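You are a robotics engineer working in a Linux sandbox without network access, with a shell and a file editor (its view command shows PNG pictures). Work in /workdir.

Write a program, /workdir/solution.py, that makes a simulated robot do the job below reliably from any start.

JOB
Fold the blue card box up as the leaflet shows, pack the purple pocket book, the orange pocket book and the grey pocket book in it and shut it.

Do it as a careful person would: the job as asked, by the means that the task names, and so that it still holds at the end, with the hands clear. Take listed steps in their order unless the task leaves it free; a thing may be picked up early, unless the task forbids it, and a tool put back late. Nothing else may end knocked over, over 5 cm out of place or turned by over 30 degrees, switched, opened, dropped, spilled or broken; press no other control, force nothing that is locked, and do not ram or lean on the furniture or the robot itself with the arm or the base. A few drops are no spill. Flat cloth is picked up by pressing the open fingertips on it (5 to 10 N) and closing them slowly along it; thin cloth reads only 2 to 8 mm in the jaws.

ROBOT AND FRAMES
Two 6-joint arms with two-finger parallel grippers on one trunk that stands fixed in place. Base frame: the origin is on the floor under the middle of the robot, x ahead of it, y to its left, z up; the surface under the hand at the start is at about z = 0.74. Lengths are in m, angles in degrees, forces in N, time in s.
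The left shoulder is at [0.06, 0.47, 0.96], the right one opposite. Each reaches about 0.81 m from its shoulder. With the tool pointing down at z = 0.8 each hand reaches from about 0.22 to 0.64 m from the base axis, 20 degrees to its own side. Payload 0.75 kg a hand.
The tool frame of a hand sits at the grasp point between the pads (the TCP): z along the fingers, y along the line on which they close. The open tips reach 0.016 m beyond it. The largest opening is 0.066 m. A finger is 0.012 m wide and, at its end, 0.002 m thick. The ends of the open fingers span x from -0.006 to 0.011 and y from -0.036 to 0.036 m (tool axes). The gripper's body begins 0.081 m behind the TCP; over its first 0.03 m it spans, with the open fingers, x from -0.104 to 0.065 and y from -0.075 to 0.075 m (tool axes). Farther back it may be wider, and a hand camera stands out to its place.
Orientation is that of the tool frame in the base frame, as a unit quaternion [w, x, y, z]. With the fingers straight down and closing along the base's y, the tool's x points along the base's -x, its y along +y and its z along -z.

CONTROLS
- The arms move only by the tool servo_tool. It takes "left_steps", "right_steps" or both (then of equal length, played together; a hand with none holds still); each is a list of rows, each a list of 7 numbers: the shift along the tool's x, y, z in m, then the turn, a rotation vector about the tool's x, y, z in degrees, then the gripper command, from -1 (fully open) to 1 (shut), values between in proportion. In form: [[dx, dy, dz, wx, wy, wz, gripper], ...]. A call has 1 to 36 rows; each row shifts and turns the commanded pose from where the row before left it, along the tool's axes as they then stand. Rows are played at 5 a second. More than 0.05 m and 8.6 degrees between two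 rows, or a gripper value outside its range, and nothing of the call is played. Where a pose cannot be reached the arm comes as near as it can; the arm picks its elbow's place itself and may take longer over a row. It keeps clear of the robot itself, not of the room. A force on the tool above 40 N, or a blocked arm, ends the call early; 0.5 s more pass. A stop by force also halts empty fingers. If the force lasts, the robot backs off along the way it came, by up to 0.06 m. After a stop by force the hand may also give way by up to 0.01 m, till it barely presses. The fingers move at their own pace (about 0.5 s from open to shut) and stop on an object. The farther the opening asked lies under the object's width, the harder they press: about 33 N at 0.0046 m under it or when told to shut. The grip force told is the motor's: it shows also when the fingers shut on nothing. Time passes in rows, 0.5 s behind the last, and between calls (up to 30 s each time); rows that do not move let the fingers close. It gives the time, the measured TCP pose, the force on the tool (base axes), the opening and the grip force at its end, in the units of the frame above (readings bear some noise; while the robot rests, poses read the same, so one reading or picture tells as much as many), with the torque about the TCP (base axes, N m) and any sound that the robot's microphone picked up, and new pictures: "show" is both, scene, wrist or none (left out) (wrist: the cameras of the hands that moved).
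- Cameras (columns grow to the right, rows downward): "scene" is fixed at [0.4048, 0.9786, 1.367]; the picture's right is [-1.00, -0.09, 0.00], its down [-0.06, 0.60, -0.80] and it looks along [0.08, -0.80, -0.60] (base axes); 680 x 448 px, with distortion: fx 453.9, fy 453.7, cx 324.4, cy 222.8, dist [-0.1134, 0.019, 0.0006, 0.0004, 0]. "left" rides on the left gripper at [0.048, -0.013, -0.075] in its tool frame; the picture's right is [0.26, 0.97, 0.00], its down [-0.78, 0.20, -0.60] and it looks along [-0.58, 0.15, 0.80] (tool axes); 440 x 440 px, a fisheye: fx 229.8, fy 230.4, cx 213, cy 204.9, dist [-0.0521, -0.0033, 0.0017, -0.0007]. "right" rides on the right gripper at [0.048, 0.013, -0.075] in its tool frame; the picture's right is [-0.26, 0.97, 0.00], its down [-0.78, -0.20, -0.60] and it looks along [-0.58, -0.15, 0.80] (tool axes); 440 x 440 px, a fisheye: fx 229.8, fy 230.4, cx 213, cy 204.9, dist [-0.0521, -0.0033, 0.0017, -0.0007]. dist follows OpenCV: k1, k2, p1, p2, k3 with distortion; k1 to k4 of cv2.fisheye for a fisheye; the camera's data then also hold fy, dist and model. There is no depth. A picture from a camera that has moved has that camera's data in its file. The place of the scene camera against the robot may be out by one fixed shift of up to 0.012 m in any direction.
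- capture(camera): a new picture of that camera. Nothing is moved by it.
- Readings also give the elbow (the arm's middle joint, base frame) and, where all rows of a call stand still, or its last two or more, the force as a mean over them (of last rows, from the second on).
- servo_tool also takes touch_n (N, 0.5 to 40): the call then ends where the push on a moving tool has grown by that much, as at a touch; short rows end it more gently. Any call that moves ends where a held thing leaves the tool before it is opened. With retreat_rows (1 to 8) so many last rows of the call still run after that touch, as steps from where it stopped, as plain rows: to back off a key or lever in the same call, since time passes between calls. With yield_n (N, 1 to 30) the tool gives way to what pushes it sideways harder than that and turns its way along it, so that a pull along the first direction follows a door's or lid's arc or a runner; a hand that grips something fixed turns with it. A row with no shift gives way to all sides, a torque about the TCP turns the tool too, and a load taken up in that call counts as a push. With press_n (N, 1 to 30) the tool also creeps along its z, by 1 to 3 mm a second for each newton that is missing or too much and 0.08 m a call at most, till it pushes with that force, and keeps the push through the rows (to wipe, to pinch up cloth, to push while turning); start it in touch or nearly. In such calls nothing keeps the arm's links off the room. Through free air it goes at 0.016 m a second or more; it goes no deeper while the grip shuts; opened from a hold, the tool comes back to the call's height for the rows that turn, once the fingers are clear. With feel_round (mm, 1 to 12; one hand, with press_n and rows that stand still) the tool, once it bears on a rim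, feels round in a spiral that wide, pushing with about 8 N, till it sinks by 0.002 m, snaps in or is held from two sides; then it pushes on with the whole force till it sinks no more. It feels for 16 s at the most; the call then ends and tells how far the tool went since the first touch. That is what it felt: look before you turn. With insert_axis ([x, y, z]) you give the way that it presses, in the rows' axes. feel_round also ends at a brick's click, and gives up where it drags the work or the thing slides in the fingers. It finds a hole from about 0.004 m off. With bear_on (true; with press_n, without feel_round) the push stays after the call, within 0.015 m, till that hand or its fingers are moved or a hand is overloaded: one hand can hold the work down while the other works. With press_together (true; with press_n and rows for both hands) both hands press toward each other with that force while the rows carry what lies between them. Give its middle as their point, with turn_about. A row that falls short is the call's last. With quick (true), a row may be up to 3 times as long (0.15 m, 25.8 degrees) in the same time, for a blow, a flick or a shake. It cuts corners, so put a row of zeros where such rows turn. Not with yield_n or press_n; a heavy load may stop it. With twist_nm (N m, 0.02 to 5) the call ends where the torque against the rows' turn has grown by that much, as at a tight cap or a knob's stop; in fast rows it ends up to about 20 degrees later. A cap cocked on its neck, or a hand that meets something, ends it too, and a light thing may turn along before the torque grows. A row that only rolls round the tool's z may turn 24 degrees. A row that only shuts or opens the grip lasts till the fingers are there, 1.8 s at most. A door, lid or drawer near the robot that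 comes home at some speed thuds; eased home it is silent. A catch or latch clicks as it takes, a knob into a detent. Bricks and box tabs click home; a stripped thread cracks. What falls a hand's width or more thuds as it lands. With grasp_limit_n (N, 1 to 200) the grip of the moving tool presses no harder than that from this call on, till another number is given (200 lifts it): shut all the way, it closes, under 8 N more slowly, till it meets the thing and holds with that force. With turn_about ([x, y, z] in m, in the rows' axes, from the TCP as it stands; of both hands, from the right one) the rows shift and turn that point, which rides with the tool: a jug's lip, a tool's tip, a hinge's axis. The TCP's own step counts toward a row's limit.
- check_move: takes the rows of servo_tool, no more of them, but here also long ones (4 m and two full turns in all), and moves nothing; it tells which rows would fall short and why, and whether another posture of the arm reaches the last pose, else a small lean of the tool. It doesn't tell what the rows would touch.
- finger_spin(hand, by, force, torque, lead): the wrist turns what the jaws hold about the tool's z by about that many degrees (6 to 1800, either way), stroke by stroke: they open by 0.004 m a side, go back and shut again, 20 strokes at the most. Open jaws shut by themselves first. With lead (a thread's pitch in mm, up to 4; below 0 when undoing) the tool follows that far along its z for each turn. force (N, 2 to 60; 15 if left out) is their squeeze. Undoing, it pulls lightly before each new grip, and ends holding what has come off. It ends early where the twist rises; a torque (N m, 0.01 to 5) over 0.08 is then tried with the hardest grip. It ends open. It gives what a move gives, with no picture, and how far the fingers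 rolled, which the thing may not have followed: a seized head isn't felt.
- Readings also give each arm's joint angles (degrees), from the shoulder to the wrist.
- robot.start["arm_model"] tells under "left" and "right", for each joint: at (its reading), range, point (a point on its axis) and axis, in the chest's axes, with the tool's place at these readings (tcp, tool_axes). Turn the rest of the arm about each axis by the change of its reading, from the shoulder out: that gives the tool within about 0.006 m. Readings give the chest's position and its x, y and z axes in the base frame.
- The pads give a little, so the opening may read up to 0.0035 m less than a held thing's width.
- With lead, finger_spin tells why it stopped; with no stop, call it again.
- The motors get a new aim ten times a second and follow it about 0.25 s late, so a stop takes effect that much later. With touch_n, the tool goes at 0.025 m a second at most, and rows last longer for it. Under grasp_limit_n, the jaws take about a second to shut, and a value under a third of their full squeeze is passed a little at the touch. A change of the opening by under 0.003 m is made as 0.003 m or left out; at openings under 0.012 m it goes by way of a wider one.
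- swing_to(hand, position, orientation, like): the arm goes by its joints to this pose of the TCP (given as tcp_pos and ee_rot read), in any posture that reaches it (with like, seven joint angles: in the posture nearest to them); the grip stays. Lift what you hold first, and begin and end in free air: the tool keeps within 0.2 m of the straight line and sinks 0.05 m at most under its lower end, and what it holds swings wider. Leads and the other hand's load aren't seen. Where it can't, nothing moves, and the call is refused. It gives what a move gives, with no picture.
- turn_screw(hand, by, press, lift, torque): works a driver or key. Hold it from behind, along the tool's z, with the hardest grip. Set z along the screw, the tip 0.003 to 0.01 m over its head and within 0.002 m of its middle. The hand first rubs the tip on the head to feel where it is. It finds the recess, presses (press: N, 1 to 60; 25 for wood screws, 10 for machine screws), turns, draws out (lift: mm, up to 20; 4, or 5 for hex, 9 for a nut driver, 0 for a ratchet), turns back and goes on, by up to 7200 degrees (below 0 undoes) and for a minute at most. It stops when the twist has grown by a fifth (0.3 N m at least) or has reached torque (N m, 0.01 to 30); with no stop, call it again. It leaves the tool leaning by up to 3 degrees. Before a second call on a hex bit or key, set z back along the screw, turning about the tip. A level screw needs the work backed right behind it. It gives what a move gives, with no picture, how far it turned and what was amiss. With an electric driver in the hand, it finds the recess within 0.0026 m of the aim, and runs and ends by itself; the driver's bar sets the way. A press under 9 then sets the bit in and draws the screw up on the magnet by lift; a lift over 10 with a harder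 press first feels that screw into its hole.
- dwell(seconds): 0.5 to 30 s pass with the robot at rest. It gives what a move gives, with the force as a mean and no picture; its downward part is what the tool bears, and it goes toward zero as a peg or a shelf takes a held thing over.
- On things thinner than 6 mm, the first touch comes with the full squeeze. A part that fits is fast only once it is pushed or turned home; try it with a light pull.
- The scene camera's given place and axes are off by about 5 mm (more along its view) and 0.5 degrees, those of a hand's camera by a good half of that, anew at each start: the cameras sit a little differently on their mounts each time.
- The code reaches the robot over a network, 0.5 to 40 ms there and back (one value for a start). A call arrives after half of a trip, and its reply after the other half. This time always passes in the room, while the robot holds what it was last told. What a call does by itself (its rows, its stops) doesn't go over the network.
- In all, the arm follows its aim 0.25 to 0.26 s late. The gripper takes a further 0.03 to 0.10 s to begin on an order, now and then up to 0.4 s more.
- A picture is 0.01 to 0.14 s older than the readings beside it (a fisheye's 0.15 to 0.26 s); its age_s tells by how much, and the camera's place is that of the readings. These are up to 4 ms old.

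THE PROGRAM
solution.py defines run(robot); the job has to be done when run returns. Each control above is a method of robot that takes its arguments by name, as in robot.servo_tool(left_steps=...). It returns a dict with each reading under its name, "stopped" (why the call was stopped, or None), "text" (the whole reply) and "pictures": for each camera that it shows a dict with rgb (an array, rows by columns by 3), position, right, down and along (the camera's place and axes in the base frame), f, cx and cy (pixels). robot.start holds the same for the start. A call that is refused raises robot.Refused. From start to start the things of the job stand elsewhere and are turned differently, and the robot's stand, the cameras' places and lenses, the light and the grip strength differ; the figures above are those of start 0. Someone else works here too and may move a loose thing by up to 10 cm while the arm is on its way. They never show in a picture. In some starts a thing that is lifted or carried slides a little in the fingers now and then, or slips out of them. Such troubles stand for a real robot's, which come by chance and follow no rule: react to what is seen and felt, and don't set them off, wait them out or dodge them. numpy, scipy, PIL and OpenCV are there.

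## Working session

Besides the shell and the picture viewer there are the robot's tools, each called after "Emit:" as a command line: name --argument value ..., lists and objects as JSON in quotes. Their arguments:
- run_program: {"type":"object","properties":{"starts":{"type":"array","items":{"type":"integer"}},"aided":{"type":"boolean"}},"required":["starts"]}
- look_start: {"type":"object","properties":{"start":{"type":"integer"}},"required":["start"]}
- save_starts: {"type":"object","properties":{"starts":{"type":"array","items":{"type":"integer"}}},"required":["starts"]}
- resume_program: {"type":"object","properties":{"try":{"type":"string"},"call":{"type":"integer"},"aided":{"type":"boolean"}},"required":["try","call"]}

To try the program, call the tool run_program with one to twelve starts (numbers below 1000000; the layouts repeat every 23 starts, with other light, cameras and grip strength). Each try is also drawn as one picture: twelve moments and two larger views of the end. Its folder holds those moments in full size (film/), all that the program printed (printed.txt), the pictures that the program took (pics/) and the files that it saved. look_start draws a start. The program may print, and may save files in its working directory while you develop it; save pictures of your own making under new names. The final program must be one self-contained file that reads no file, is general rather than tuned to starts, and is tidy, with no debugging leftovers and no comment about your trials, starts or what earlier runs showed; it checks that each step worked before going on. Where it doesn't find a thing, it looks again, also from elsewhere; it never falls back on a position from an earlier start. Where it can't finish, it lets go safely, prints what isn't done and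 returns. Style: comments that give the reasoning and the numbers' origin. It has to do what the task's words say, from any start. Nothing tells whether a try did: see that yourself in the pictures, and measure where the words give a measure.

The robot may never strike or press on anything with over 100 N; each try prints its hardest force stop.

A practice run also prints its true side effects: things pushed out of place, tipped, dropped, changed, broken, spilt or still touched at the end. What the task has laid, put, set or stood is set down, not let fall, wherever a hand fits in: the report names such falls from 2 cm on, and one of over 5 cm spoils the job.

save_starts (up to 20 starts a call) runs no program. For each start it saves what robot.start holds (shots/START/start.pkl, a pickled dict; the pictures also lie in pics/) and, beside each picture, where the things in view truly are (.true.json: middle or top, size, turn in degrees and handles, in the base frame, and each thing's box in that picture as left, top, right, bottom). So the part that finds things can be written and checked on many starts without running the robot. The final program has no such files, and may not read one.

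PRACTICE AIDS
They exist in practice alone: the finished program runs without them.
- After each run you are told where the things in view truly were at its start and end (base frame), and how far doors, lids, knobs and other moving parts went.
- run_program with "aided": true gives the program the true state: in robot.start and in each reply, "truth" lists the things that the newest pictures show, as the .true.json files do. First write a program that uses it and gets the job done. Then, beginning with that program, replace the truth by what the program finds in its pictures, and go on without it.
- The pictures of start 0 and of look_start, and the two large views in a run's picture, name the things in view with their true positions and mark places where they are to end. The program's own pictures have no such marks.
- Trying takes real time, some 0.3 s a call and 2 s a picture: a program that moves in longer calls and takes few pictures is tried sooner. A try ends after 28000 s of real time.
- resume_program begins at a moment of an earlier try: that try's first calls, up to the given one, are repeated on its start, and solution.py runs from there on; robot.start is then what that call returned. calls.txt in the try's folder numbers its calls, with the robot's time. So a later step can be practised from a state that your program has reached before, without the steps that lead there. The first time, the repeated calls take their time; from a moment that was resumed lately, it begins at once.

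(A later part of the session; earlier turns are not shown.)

```bash
cd /workdir && wc -l src/*.py && cat v/mock.txt | cut -c1-220 && cat src/75_pack.py
```

```text
   130 src/10_base.py
   333 src/20_arm.py
    63 src/30_cam.py
    78 src/35_box.py
   149 src/40_blank.py
    68 src/45_books.py
   176 src/50_survey.py
   221 src/60_bench.py
   235 src/65_move.py
   370 src/70_fold.py
   175 src/75_pack.py
    22 src/90_run.py
  2020 total
0 1256s c11 ear cal cal >386,208,-99 loc >388,247,-107 cal cal cal cal pac >343,292,-107 >342,253,-77 fla shu 
1 1285s c7 >429,359,-121 >418,322,-92 ear cal >374,227,-99 loc cal car cal cal cal pac >329,272,-99 fla >345,243,-76 shu r:limit@bring/carry/travel r:limit@pack/bring/carry 
2 1187s c4 ear >397,199,-97 loc >402,248,-112 cal cal car cal cal pac >357,308,-112 >337,269,-82 fla >339,244,-74 shu r:limit@bring/carry/travel r:limit@pack/bring/carry 
3 1159s c4 ear >381,220,-97 loc cal cal car cal pac >291,220,-97 fla >338,191,-75 shu r:limit@bring/carry/travel r:limit@pack/bring/carry 
4 1270s c5 ear >405,139,-59 >364,176,-89 loc >369,220,-112 cal cal car cal car cal pac >324,265,-112 >320,227,-82 fla >335,227,-82 shu r:limit@bring/carry/travel r:limit@pack/bring/carry 
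5 1229s c7 >377,385,-86 ear >414,357,-64 cal >378,225,-102 loc cal cal car cal pac >303,240,-102 fla >333,210,-79 shu r:limit@bring/carry/travel r:limit@pack/bring/carry 
6 1310s c11 >381,384,-58 >402,376,-50 ear cal cal >370,206,-96 loc >374,225,-110 cal cal cal cal pac >314,255,-110 >310,226,-88 fla >328,207,-73 shu 
7 1258s c5 ear >398,139,-54 >369,185,-92 loc >369,245,-92 car cal car cal cal pac >312,264,-107 fla >341,226,-77 shu r:limit@bring/carry/travel r:limit@pack/bring/carry 
8 1426s c6 >470,107,66 >476,136,88 >476,181,88 >428,112,21 ear >371,114,-24 >332,86,-46 loc >332,176,-46 car cal car cal car cal pac >356,39,-24 >394,33,6 >394,18,6 fla >332,56,-46 shu r:limit@bring/carry/travel r:limit@
9 1232s c5 ear >392,207,-100 loc >398,240,-115 cal car cal car cal pac >352,300,-115 >347,267,-78 fla >347,252,-78 shu r:limit@bring/carry/travel r:limit@pack/bring/carry 
10 1312s c10 >534,334,96 >523,317,58 ear >486,332,20 cal >370,219,-100 loc cal car cal cal cal pac >310,249,-100 fla >341,220,-77 shu r:limit@bring/carry/travel r:limit@pack/bring/carry 
11 1309s c6 >366,339,-100 >369,301,-70 ear >394,284,-55 cal >365,195,-92 loc >365,240,-92 cal cal cal car cal pac >320,255,-92 fla >337,235,-77 shu r:limit@bring/carry/travel r:limit@pack/bring/carry 
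12 1263s c5 ear >394,107,-52 >364,128,-82 loc >369,197,-112 car cal car cal car cal pac >294,227,-112 fla >324,169,-67 shu r:limit@bring/carry/travel r:limit@pack/bring/carry 
13 1213s c7 ear cal >373,214,-97 loc cal cal car cal pac >313,244,-97 fla >345,215,-75 shu r:limit@bring/carry/travel r:limit@pack/bring/carry 
14 1248s c5 >441,275,51 ear >418,242,28 >358,237,-69 >368,221,-92 loc cal car cal car cal pac >308,236,-92 fla >340,216,-77 shu r:limit@bring/carry/travel r:limit@pack/bring/carry 
15 1213s c5 ear >411,308,-60 >372,236,-98 loc car cal cal cal cal pac >312,251,-98 fla >344,221,-76 shu r:limit@bring/carry/travel r:limit@pack/bring/carry 
16 1303s c8 >432,289,-63 ear cal car >380,217,-101 loc cal car cal car cal pac >320,262,-101 fla >335,232,-79 shu r:limit@bring/carry/travel r:limit@pack/bring/carry 
17 1274s c8 >423,416,-113 >417,377,-84 ear car >373,217,-98 loc car cal car cal cal pac >313,247,-98 fla >344,218,-76 shu r:limit@bring/carry/travel r:limit@pack/bring/carry 
18 1258s c5 >420,313,-130 >403,277,-100 ear >417,258,-85 >403,202,-100 loc >403,277,-100 cal cal cal cal cal pac >343,292,-100 fla >344,248,-77 shu 
19 1258s c5 >369,168,-78 ear >396,141,-56 >368,187,-93 loc >375,215,-116 car cal car cal car cal pac >345,290,-116 >339,243,-78 fla shu r:limit@bring/carry/travel r:limit@pack/bring/carry 
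20 1212s c5 >418,252,-69 ear >369,246,-99 car cal pac >309,246,-99 fla >340,216,-77 shu r:limit@bring/carry/travel r:limit@pack/bring/carry 
21 1211s c8 >463,368,137 ear cal >369,225,-103 loc cal cal car cal pac >324,270,-103 fla >338,241,-81 shu r:limit@bring/carry/travel r:limit@pack/bring/carry 
22 1287s c5 >398,175,-78 ear >416,166,-71 >398,205,-101 loc >404,238,-116 car cal cal cal car cal pac >329,268,-116 >322,245,-86 fla >338,235,-79 shu r:limit@bring/carry/travel r:limit@pack/bring/carry 
# -------------------------------------------------------------------------- packing and shutting

SPRUNG = {"back wall": 50, "lid": 50}    # where the lid springs back to, if nothing holds it


class Packer(Folder):
    """Putting the books in and shutting the lid."""

    @staticmethod
    def across(way, point, lean=0):
        """The pose with the fingertips at a point and the jaws across the box, leaning sideways."""
        return tool_at(point, rot_y(lean) @ axes(-Z, way * X))

    def spread(self):
        """Open the jaws between the two outer books, which slides them apart for the third."""
        self.use(self.left)
        way = self.reach(lambda w: [self.across(w, (0, 8, height)) for height in (80, 8)])
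        self.approach(self.across(way, (0, 8, 26)), 26)
        self.play([(self.across(way, (0, 8, 9)), None)], speed=6)
        self.play([(self.across(way, (0, 8, 9)), opening) for opening in range(31, 60, 4)], rest=2)
        self.left.rise(self.headroom())

    def close_up(self, side):
        """Push an outer book back against the middle one, so that the lid's wing finds room beside it.

        The shut fingers are a wedge of 44 degrees; leaning by half of that, they slide down along the wall."""
        def path(way):
            return [self.across(way, (side * x, 8, z), -23 * side) for x, z in ((92, 62), (94, 30), (100, 26), (100, 13), (91, 13), (95, 30))]

        self.use(self.left)
        above, *down = path(self.reach(path))
        self.approach(above, 0)
        self.play([(T, 0) for T in (*down, above)], speed=5)

    def pack(self):
        """Lay the books side by side. The fingers widen upwards, so 56 mm is as far out as they go."""
        self.reach(lambda w: [self.across(w, point + 45 * Z) for point in (*WAY_IN, 90 * X, -90 * X)])
        for colour, x in zip(PACKING_ORDER, (-55, 55, 0)):
            if x == 0:
                self.attempt(self.spread)
            self.bring(colour, self.box.place @ pose(p=(x, 8, CARD)), True)
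            self.see()
        for side in (1, -1):
            self.attempt(self.close_up, side)
        self.see()

    @staticmethod
    def at_lid(way, rear, lean, opening):
        """A stop of the left hand with its rear fingertip at `rear`, leaning forward by `lean`.

        It works close to the holding hand, or it would turn the box, and so it leans away from that hand."""
        return tool_at(rear + 68 * X, rot_x(lean) @ rot_y(-15) @ axes(-Z, way * Y), TIP + way * vec(5, opening / 2, 0)), opening

    def lifting(self, way, angle, back=0):
        """The pose that holds the flap by its faces while the back wall and lid stand at an angle."""
        lean = np.interp(angle, (35, 70), (0, 20))
        box = self.box.folded({"back wall": angle, "lid": 0, "lid flap": 90 + lean - angle})
        return self.at_lid(way, apply(box.frame("lid flap"), (0, 249, 0)) + back * Y, lean, CARD)[0]

    def pushing(self, way, angle, back=0, opening=WIDE):
        """The stop at which the rear finger pushes the lid, 24 mm from its end, to an angle with the table."""
        wall = min(0.89 * angle, 88)
        end = self.box.folded({"back wall": wall, "lid": angle - wall}).edge("lid")
        steep = max(angle, 90)
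        return self.at_lid(way, end + rot_x(steep) @ vec(0, -24, -CARD / 2) + back * Y, 0, opening)

    def tucking(self, way, wall, angle, flap, wider=0):
        """The stop at which the fingertips straddle the flap's crease.

        Towards the end the flap slides down along the front fingertip, which stays above the front wall."""
        box = self.box.folded({"back wall": wall, "lid": angle - wall, "lid flap": flap})
        down = np.interp(angle, (164, 170), (25, 14))
        rear = apply(box.frame("lid"), (0, 230 - np.sqrt(34.7 ** 2 - down ** 2), 0))
        front = apply(box.frame("lid flap"), (0, 230 + down, 0))
        return self.at_lid(way, rear, atan2(*(rear - front)[:0:-1]), min(WIDE, np.linalg.norm(rear - front) + wider))

    def lift_lid(self, way):
        """Lift the lid by its flap, until the back wall stays up far enough for a finger to get behind."""
        self.approach(up(26) @ self.lifting(way, 0, 12), 50)
        self.play([(self.lifting(way, 0, 12), None)], speed=8)
        self.play([(self.lifting(way, 0, 12 * u), 14 + 36 * u) for u in np.linspace(1, 0, 8)])
        self.play([(self.lifting(way, 0), 0)], rest=3, grasp_limit_n=200)
        self.rep("grip")
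        if not 1 < self.left.gap() < 4:
            raise Stopped("the jaws missed the flap")
        self.box.angles["back wall"] = 30
        self.play([(self.lifting(way, angle), None) for angle in np.linspace(0, 70, 15)], speed=7)
        self.rep("lift")
        self.wait(4)
        self.play([(self.lifting(way, angle), None) for angle in np.linspace(70, 32, 6)], speed=12)
        self.play([(self.lifting(way, 32), WIDE)], rest=2)
        self.play([self.pushing(way, 30, 14)], speed=15)
        self.rep("behind")

    def swing_lid(self, way, start, flap):
        """Push the lid up and over with one finger, and bend its flap square with the other."""
        self.box.angles.update(SPRUNG)
        self.play([self.pushing(way, angle) for angle in np.linspace(start, 138, 24)], -2 * Y, speed=7, grasp_limit_n=200)
        self.rep("push")
        # The front finger has to get onto the flap's face; on its edge the lid would jam between the jaws.
        self.play([self.tucking(way, 88, 138, flap, 20)], -2 * Y, turn_speed=3)
        self.play([(T, opening + 3) for T, opening in (self.tucking(way, 88, 138, flap, wider) for wider in (12, 8, 4, 0))], -2 * Y)
        self.rep("over")
        # Pushed at its flap, the lid draws back until the wings catch on the back ears.
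        for wall, angle, bend, force in ((88, 147, flap + 8, -1), (87, 149, 68, 2), (84, 151, 82, 5)):
            self.play([self.tucking(way, wall, angle, bend)], force * Y - Z, speed=4, turn_speed=3)
            self.rep("tuck %d" % angle)

    def lower_lid(self, way, stop, push):
        """Go to a stop with the rear fingertip on the lid, which must not be forced if something is in its way."""
        self.play([stop], push, speed=3, turn_speed=3)
        if self.fingertips(way)[2] > apply(stop[0], TIP + Y * way * stop[1] / 2)[2] + 8:
            raise Stopped("the lid is stuck")

    def tuck(self, way, start):
        """Guide the flap down inside the front wall, from an angle of the lid on."""
        # Bent this far, the flap's edge passes 8 mm inside the wall, if the front finger's lag is made up.
        lag = 0
        for wall, angle, bend in ((84, 152, 96), (84, 154, 105), (84, 156, 105), (84.5, 160, 104), (85, 162, 103),
                                  (85, 164, 101), (85.5, 167, 98), (86, 170, 95)):
            if angle >= start:
                T, opening = self.tucking(way, wall, angle, bend)
                self.lower_lid(way, (pose(p=lag * Y) @ T, opening), 6 * Y - 2 * Z)
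                lag = np.clip(lag + 0.7 * (apply(T, TIP - Y * way * opening / 2) - self.fingertips(-way))[1], -3, 7)
                self.rep("tuck %d %.1f" % (angle, lag))
        self.lower_lid(way, self.pushing(way, 170, 3, 48), -4 * Z)

    def close_lid(self):
        """Bring the lid down from wherever it stands. Returns whether it went all the way."""
        angle, flap = self.box.angles["back wall"] + self.box.angles["lid"], min(self.box.angles["lid flap"] - 13, 45)
        start = min(range(30, 121, 2), key=lambda a: abs(64 + 166 * cos(a) - self.box.edge("lid")[1]))
        flat, ajar = angle < 15, angle > 150

        def first(way):
            if ajar:
                return self.tucking(way, 86, min(angle, 164) - 2, 90, 20)
            return (self.lifting(way, 0, 12), 50) if flat else self.pushing(way, start, 25)

        def poses(way):
            return [up(60) @ first(way)[0], first(way)[0], self.lifting(way, 70), self.pushing(way, 90)[0],
                    self.tucking(way, 88, 138, flap)[0], self.tucking(way, 85, 164, 96)[0]]

        # Only on the front wall's end is the holding finger out of the way of both wing and flap.
        way = self.hold(poses, (110, -61), (-40, -20, 0, 20))
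        if flat:
            self.lift_lid(way)
        else:
            self.approach(*first(way))
        if not ajar:
            self.swing_lid(way, start, flap)
        self.tuck(way, min(angle, 164) - 4)
        here = self.right.here()
        self.right.follow([(up(3) @ here, None), (up(5) @ here @ up(-70), None)], speed=10)
        self.rep("free")
        for angle in (174, 177, 180.5):
            self.lower_lid(way, self.pushing(way, angle, 3, 48), -5 * Z)
        self.rep("home")
        self.wait(5)
        home = self.fingertips()[2] < 57
        self.play([(up(10) @ self.pushing(way, 180, 3, 48)[0], None)], speed=3)
        self.left.rise(self.headroom())
        self.rep("up")
        return home

    def shut(self):
        """Close the lid until it stays down. It has no catch: the springy flap holds it against the front wall."""
        for _ in range(4):
            home = self.attempt(self.close_lid)
            # A lid that is ajar shows only from the side.
            self.see(focus=(-170, 0, 0))
            if home and self.box.angles["back wall"] + self.box.angles["lid"] > 172:
                return
        raise Failed("the lid does not stay shut")
```

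```bash
cd /workdir && cat src/10_base.py src/20_arm.py
```

```text
import copy
import re
from collections import deque
from contextlib import suppress

import cv2
import numpy as np
from scipy.ndimage import map_coordinates
from scipy.spatial.distance import cdist
from scipy.spatial.transform import Rotation

# Lengths are in mm and angles in degrees throughout; only the robot's calls use metres.
TABLE = 740.0
X, Y, Z = np.eye(3)


class Failed(Exception):
    """A step that did not work and cannot be repaired."""


class Stopped(Failed):
    """A move that the robot cut short."""


def vec(*values):
    return np.array(values, float)


def unit(v):
    return np.asarray(v, float) / np.linalg.norm(v)


def sin(a):
    return np.sin(np.radians(a))


def cos(a):
    return np.cos(np.radians(a))


def atan2(y, x):
    return np.degrees(np.arctan2(y, x))


def wrap(a):
    return (a + 180.0) % 360.0 - 180.0


def rot_x(a):
    c, s = cos(a), sin(a)
    return np.array([[1, 0, 0], [0, c, -s], [0, s, c]])


def rot_y(a):
    c, s = cos(a), sin(a)
    return np.array([[c, 0, s], [0, 1, 0], [-s, 0, c]])


def rot_z(a):
    c, s = cos(a), sin(a)
    return np.array([[c, -s, 0], [s, c, 0], [0, 0, 1]])


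def rot(turn):
    return cv2.Rodrigues(np.radians(np.asarray(turn, float)))[0]


def turn_of(R):
    return np.degrees(Rotation.from_matrix(R).as_rotvec())


def pose(R=np.eye(3), p=(0, 0, 0)):
    T = np.eye(4)
    T[:3, :3], T[:3, 3] = R, p
    return T


def up(height):
    return pose(p=Z * height)


def inverse(T):
    return pose(T[:3, :3].T, -T[:3, :3].T @ T[:3, 3])


def apply(T, points):
    return np.asarray(points, float) @ T[:3, :3].T + T[:3, 3]


def about(point, R):
    """The turn R about a point."""
    return pose(R, point - R @ point)


def on_table(x, y, yaw):
    return pose(rot_z(yaw), (x, y, TABLE))


def yaw_of(T):
    return atan2(T[1, 0], T[0, 0])


def blend(A, B, u):
    turn = turn_of(A[:3, :3].T @ B[:3, :3])
    return pose(A[:3, :3] @ rot(turn * u), A[:3, 3] + (B[:3, 3] - A[:3, 3]) * u)


def apart(A, B):
    """Distance and angle between two poses."""
    return np.linalg.norm(A[:3, 3] - B[:3, 3]), np.linalg.norm(turn_of(A[:3, :3].T @ B[:3, :3]))


def axes(z, y):
    """Orientation with the given z axis and, as nearly as may be, the given y axis."""
    z = unit(z)
    y = unit(np.asarray(y, float) - z * (z @ y))
    return np.column_stack([np.cross(y, z), y, z])


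def gauss_newton(residuals, x, rounds=5, robust=3.0):
    """Least squares on whitened residuals; those beyond `robust` sigma count less and less."""
    x = np.array(x, float)
    for n in range(rounds):
        e = residuals(x)
        J = np.column_stack([(residuals(x + d) - e) / 1e-3 for d in 1e-3 * np.eye(len(x))])
        w = 1 / (1 + (e / robust) ** 2) if n > 1 else np.ones(len(e))
        x -= np.linalg.solve(J.T @ (J * w[:, None]), J.T @ (w * e))
    return x


# ------------------------------------------------------------------------------------------ arms

# Link lengths and joint ranges as robot.start["arm_model"] gives them. The upper arm is cranked.
UPPER_ARM, CRANK, FOREARM, HAND = 305.85, 11.227, 300.0, 199.7
JOINT_MIN = vec(-175, -104, 2, -175, -105, -175)
JOINT_MAX = vec(175, 70, 178, 175, 126, 175)
STRETCHED = 604.2    # from shoulder to wrist with the elbow bent by 20 degrees
WIDE = 66.0
# The middle of a fingertip's end in the tool frame, and the corner of it that the camera sees,
# which lies 1.8 mm outside the gripping face.
TIP = vec(2.3, 0, 16.5)
TIP_CORNER = vec(7.4, 1.8, 17.0)
# Friction makes each joint rest this far behind its command; at the shoulder it grows with the
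# load. Shoulder and elbow also sag under the arm's weight (degrees, and degrees per N m).
PLAY = vec(0.12, 0.05, 0.38, 0.2, 0.26, 0.2)
PLAY_PER_LOAD = vec(0, 0.09, 0, 0, 0, 0)
SAG_PER_LOAD = vec(0, 0.1, 0.1, 0.3, 0.3, 0)
GIVE = vec(0.5, 0.22, 0.25, 0.6, 0.6, 0)

DOWN = axes(-Z, Y)


def tool_at(point, R, local=TIP):
    """The tool pose with orientation R that puts a point of the tool at a given place."""
    return pose(R, np.asarray(point, float) - R @ local)


def finger(side, opening, margin=0):
    """Points round a finger, in the tool frame. It grows wider and thicker towards the hand."""
    return np.array([(TIP[0] + x * (7 + 22 * u + margin), side * (opening / 2 + y), TIP[2] + margin - 97 * u)
                     for u in np.linspace(0, 1, 5) for x in (-1, 1) for y in (-margin, 3 + 39 * u + margin)])


# The gripper's body with its camera, and the wrist.
BODY = np.array([(x, y, z) for x in (-104, 65) for y in (-30, 30) for z in (-70, -111)]
                + [(x, y, -230) for x in (-40, 40) for y in (-40, 40)])
HAND_POINTS = np.vstack([finger(-1, WIDE), finger(1, WIDE), BODY])
HAND_SOLID = np.vstack([finger(-1, 0), finger(1, 0), np.mgrid[-104:66:13, -24:25:12, -111:-69:13.6].reshape(3, -1).T,
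                        np.mgrid[-40:41:20, -40:41:20, -270:-110:20].reshape(3, -1).T])
# The robot's own stand reaches this far forward and this high.
STAND_FRONT, STAND_TOP = 180.0, 845.0


def hands_apart(A, B):
    """The room between two hands."""
    return cdist(apply(A, HAND_SOLID), apply(B, HAND_SOLID)).min()


class Arm:
    """One arm: its kinematics, the errors of its readings, and moves that allow for friction."""

    def __init__(self, link, name):
        self.link, self.name = link, name
        self.sign = 1 if name == "right" else -1
        self.shoulder = vec(60, -470 * self.sign, 960)
        self.offsets = np.zeros(6)      # true joint angles minus their readings
        self.bias = np.zeros((2, 6))    # lag not yet in the model, moving down and moving up
        self.opening = link.reply[name + "_opening"] * 1000
        self.take_stock()
        picture = link.robot.start["pictures"][name]
        self.given_mount = inverse(self.forward(self.reading())) @ Camera(picture).pose
        self.mount = self.given_mount

    def take_stock(self):
        """Reckon the robot's command, on which all rows build. At the start and after a stop, it is
        the pose from which the arm has just settled."""
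        self.aim = self.reading()                  # the joint readings that the last row was to bring
        self.heading = vec(0, 0.4, 0.4, 0, 0, 0)   # the way each joint last moved
        self.checks = 0                            # how often this reckoning has been checked since
        self.command = self.aim - self.lag(self.aim)
        self.sent = self.forward(self.command)

    def chain(self, q):
        """The tool's pose, the elbow, the wrist and the six joint axes."""
        turret = rot_z(self.sign * q[0])
        elbow = self.shoulder + UPPER_ARM * (turret @ rot_y(q[1] + CRANK))[:, 2]
        forearm = turret @ rot_y(q[1] + q[2])
        wrist = elbow + FOREARM * forearm[:, 2]
        rolled = forearm @ rot_z(self.sign * q[3])
        R = rolled @ rot_y(q[4]) @ rot_z(self.sign * q[5])
        joint_axes = np.array([self.sign * Z, turret[:, 1], turret[:, 1],
                               self.sign * forearm[:, 2], rolled[:, 1], self.sign * R[:, 2]])
        return pose(R, wrist + HAND * R[:, 2]), elbow, wrist, joint_axes

    def forward(self, q):
        return self.chain(q)[0]

    def joints(self, T, near=None):
        """Joint angles for a tool pose, elbow up; None if it is too far away."""
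        w = T[:3, 3] - HAND * T[:3, 2] - self.shoulder
        d = np.linalg.norm(w)
        if not 20 < d < UPPER_ARM + FOREARM - 0.1:
            return None
        yaw, slope = atan2(w[1], w[0]), atan2(np.hypot(w[0], w[1]), w[2])
        upper = slope - np.degrees(np.arccos((UPPER_ARM**2 + d * d - FOREARM**2) / (2 * UPPER_ARM * d)))
        fore = slope + np.degrees(np.arccos((FOREARM**2 + d * d - UPPER_ARM**2) / (2 * FOREARM * d)))
        M = (rot_z(yaw) @ rot_y(fore)).T @ T[:3, :3]
        pitch = np.degrees(np.arccos(np.clip(M[2, 2], -1, 1)))
        roll, spin = self.sign * atan2(M[1, 2], M[0, 2]), self.sign * atan2(M[2, 1], -M[2, 0])
        first = [self.sign * yaw, upper - CRANK, fore - upper + CRANK]
        options = [vec(*first, roll, pitch, spin), vec(*first, roll + 180, -pitch, spin + 180)]
        if near is None:
            return options[0]
        return min((near + wrap(q - near) for q in options), key=lambda q: np.abs(q - near).sum())

    def ease(self, poses):
        """The room, in degrees or mm, that is left at the tightest pose of a path; below 0 it fails."""
        room, q = np.inf, None
        for T in poses:
            q = self.joints(T, q)
            if q is None:
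                return -100.0
            hand = apply(T, HAND_POINTS)
            stand = np.maximum(hand[:, 0] - STAND_FRONT, hand[:, 2] - STAND_TOP).min()
            # The elbow and the wrist also keep away from their stretched, singular postures.
            room = min(room, stand, *(q - JOINT_MIN), *(JOINT_MAX - q), q[2] - 20, q[4] - 12)
            if room < 0:
                break
        return room

    def reading(self):
        """The joint readings, sharpened with the TCP position, which is told more finely."""
        reply = self.link.reply
        q = np.delete(np.array(reply[self.name + "_joint angles"], float), 2)
        T, elbow, wrist, joint_axes = self.chain(q)
        pivots = np.array([self.shoulder, self.shoulder, elbow, wrist, wrist, wrist])
        J = np.radians(np.cross(joint_axes, T[:3, 3] - pivots)).T
        miss = np.array(reply[self.name + "_tcp_pos"]) * 1000 - T[:3, 3]
        return q + np.linalg.solve(J.T @ J + 4 * np.eye(6), J.T @ miss)

    def pose(self):
        """Where the tool truly is."""
        return self.forward(self.reading() + self.offsets)

    def gap(self):
        return self.link.reply[self.name + "_opening"] * 1000

    def holds_book(self):
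        return self.opening == 0 and self.gap() > 45

    def lag(self, q, push=(0, 0, 0)):
        """Reading minus command for joints that have come to rest while the fingertips push with a force."""
        T, elbow, wrist, joint_axes = self.chain(q)
        pivots = np.array([self.shoulder, self.shoulder, elbow, wrist, wrist, wrist])
        contact = (joint_axes * np.cross(apply(T, TIP) - pivots, -vec(*push) / 1000)).sum(1)
        load = np.zeros(6)
        # Upper arm, forearm and hand: rough masses in kg, their centres, the joints that bear them.
        for mass, centre, n in ((0.8, 0.3 * self.shoulder + 0.7 * elbow, 2),
                                (0.75, 0.45 * elbow + 0.55 * wrist, 3),
                                (0.9, wrist + T[:3, :3] @ vec(-20, 0, 80), 6)):
            load[:n] += (joint_axes * np.cross(centre - pivots, -0.00981 * mass * Z)).sum(1)[:n]
        bias = self.bias[0] * (1 - self.heading) / 2 + self.bias[1] * (1 + self.heading) / 2
        return SAG_PER_LOAD * load + GIVE * contact - self.heading * (PLAY + PLAY_PER_LOAD * np.abs(load + contact)) + bias

    def commands(self, stops, speed, turn_speed, push):
        """Joint and grip commands that take the true tool through (pose, opening) stops.

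        Speeds are per row."""
        here, steps = self.forward(self.aim + self.offsets), []
        for goal, opening in stops:
            self.opening = self.opening if opening is None else opening
            distance, angle = apart(here, goal)
            count = int(max(1, np.ceil(distance / speed - 0.01), np.ceil(angle / turn_speed - 0.01)))
            for n in range(1, count + 1):
                q = self.joints(blend(here, goal, n / count), self.aim + self.offsets)
                if q is None:
                    raise Failed("a pose is out of the %s arm's reach" % self.name)
                change = q - self.offsets - self.aim
                # A joint that has next to nothing to do stays put, held by its friction.
                moves = np.abs(change) > 0.05
                self.heading = np.where(moves, np.sign(change), self.heading)
                self.aim = self.aim + change * moves
                steps.append((self.aim - self.lag(self.aim, push), self.grip()))
            here = goal
        return steps

    def grip(self):
        return float(np.clip(1 - 2 * self.opening / WIDE, -1, 1))

    def rows_to(self, command, grip):
        """The robot rounds each row to 0.1 mm and 0.01 degrees; unless that is tracked, the command drifts."""
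        self.command, goal, rows = command, self.forward(command), []
        distance, angle = apart(self.sent, goal)
        for parts in np.arange(max(1, np.ceil(distance / 49), np.ceil(angle / 8.5)), 0, -1):
            step = inverse(self.sent) @ blend(self.sent, goal, 1 / parts)
            shift, turn = step[:3, 3].round(1), turn_of(step[:3, :3]).round(2)
            self.sent = self.sent @ pose(rot(turn), shift)
            rows.append([float(v) for v in (*shift / 1000, *turn, grip)])
        return rows

    def follow(self, stops, speed=30.0, turn_speed=6.0, rest=0, push=(0, 0, 0), **options):
        """Play a path through (pose, opening) stops while the fingertips push with a force."""
        holding, steps = self.holds_book(), self.commands(stops, speed, turn_speed, push)
        steps += steps[-1:] * rest
        while steps:
            rows, done = [], []
            for count, step in enumerate(steps):
                if len(rows) > 33:
                    break
                rows += self.rows_to(*step)
                done += [count + 1] * (len(rows) - len(done))
            reply = self.link.call("servo_tool", **{self.name + "_steps": rows}, **options)
            stopped = reply["stopped"]
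            if not stopped and "out of reach" in reply["text"]:
                self.take_stock()
                raise Stopped("the %s arm fell short of a pose" % self.name)
            if stopped:
                planned = self.aim, self.heading
                self.take_stock()
                if "left the tool" not in stopped or holding:
                    raise Stopped("the %s arm was %s" % (self.name, stopped))
                # Card that slides off a finger also ends a call, which does no harm: the path goes on from that row.
                self.aim, self.heading = planned
                row = re.search(r"row (\d+)", stopped)
                done = done[:int(row.group(1))] if row else done
            steps = steps[done[-1]:]

    def learn_lag(self):
        """After moves through free air, the mean error belongs to the reckoned command and the rest to the lag."""
        q = self.reading()
        self.checks += 1
        self.command = self.command + (q - self.command - self.lag(q)) / self.checks
        self.sent = self.forward(self.command)
        left = np.clip(q - self.command - self.lag(q), -0.5, 0.5)
        for j, way in enumerate(self.heading):
            if way:
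                self.bias[int(way > 0), j] += 0.6 * left[j]
                self.bias[int(way < 0), j] += 0.15 * left[j]
        self.aim = q

    def move(self, goal, opening=None, within=None, **options):
        """Go straight to a pose; with `within`, correct until the fingertips are that near."""
        # The last stretch is slow, or the joints overshoot and stick anywhere within their play.
        here = self.forward(self.aim + self.offsets)
        distance, angle = apart(here, goal)
        share = 1 / max(distance / 3, angle / 0.7, 1)
        ease = [(blend(here, goal, 1 - n * share), opening) for n in (4, 1) if n * share < 1]
        self.follow(ease + [(goal, opening)], **options)
        self.learn_lag()
        for _ in range(4 if within else 0):
            if np.linalg.norm(apply(self.pose(), TIP) - apply(goal, TIP)) < within:
                break
            self.follow([(goal, None)])
            self.learn_lag()

    def here(self):
        """The pose that the last move was to bring."""
        return self.forward(self.aim + self.offsets)

    def raised(self, T, height):
        """A pose lifted until its fingertips are this far over the table, and drawn in if too far out."""
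        T = up(max(0, TABLE + height - apply(T, TIP)[2])) @ T
        wrist = T[:3, 3] - HAND * T[:3, 2] - self.shoulder
        excess = np.hypot(*wrist[:2]) - np.sqrt(STRETCHED ** 2 - wrist[2] ** 2)
        return pose(p=-max(0, excess) * unit(wrist * (1, 1, 0))) @ T

    def rise(self, height, opening=None):
        if opening or apply(self.here(), TIP)[2] < TABLE + height - 1:
            self.follow([(self.raised(self.here(), min(h, height)), opening) for h in np.arange(60, height + 60, 60)])

    def travel(self, goal, opening=None, straight=False):
        """Swing to a pose joint by joint, the fingertips never below the lower end of the way.

        With `straight` they keep to the straight line, and go more gently."""
        here = self.here()
        start, end = self.aim + self.offsets, self.joints(goal)
        if end is None:
            raise Failed("a pose is out of the %s arm's reach" % self.name)
        floor = min(apply(here, TIP)[2], apply(goal, TIP)[2]) - TABLE
        stops = [here]
        for u in np.linspace(0, 1, 141):
            T = self.forward(start + (end - start) * u)
            if straight:
                T = tool_at((1 - u) * apply(here, TIP) + u * apply(goal, TIP), T[:3, :3])
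            T = self.raised(T, floor)
            distance, angle = apart(stops[-1], T)
            if distance > (18 if straight else 35) or angle > 5.5:
                stops.append(T)
        self.follow([(T, opening) for T in stops[1:] + [goal]], speed=48, turn_speed=8.4)

    def view_pose(self, target, distance, across):
        """The most upright pose that puts a point in the picture's clear part, beyond the fingers.

        The jaws lie along `across`; None if there is no such pose."""
        tangent = unit(np.cross(target - self.shoulder, Z))
        for lean in range(0, 51, 10):
            options = [tool_at(target, rot(tangent * lean) @ axes(-Z, way * np.asarray(across)), vec(8, 0, distance))
                       for way in (1, -1)]
            options = [T for T in options if self.ease([T]) > 5]
            if options:
                return min(options, key=lambda T: np.abs(self.joints(T) - self.aim).max())
        return None

    def go(self, goal, height, opening=None):
        """Rise to a height over the table, unless the goal is near, and swing to above the goal."""
        here = self.here()
        if apart(here, goal)[1] > 12 or np.linalg.norm((apply(here, TIP) - apply(goal, TIP))[:2]) > 12:
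            self.rise(height)
            self.travel(self.raised(goal, height), opening)

    def park(self):
        """High in front of its own shoulder the arm is out of the other's way."""
        self.go(tool_at((280, self.shoulder[1], TABLE + 280), DOWN), 200)

    def look(self):
        """A picture from the hand's camera, placed where the calibration puts it."""
        # The picture is up to 0.26 s old, so the arm first comes fully to rest.
        reply = self.link.call("servo_tool", show="wrist", **{self.name + "_steps": [[0.0] * 6 + [self.grip()]]})
        camera = Camera(reply["pictures"][self.name])
        camera.joints = self.reading()
        camera.opening = reply[self.name + "_opening"] * 1000
        camera.pose = self.pose() @ self.mount
        # In strong light the fingers look brown, so they are blacked out.
        camera.rgb = camera.raw.copy()
        for side in (-1, 1):
            pixels = camera.project(finger(side, camera.opening, 3), self.mount)
            cv2.fillConvexPoly(camera.rgb, cv2.convexHull(pixels.astype(np.int32)), (0, 0, 0))
        return camera


class Link:
    """The robot's calls, keeping the latest readings and counting the clicks that are heard."""

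    def __init__(self, robot):
        self.robot, self.reply, self.clicks = robot, robot.start, 0

    def call(self, control, **arguments):
        reply = getattr(self.robot, control)(**arguments)
        self.reply = {**self.reply, **reply}
        self.clicks += sum(sounds.count("click") for sounds in re.findall("heard:.*", reply["text"]))
        return reply
```

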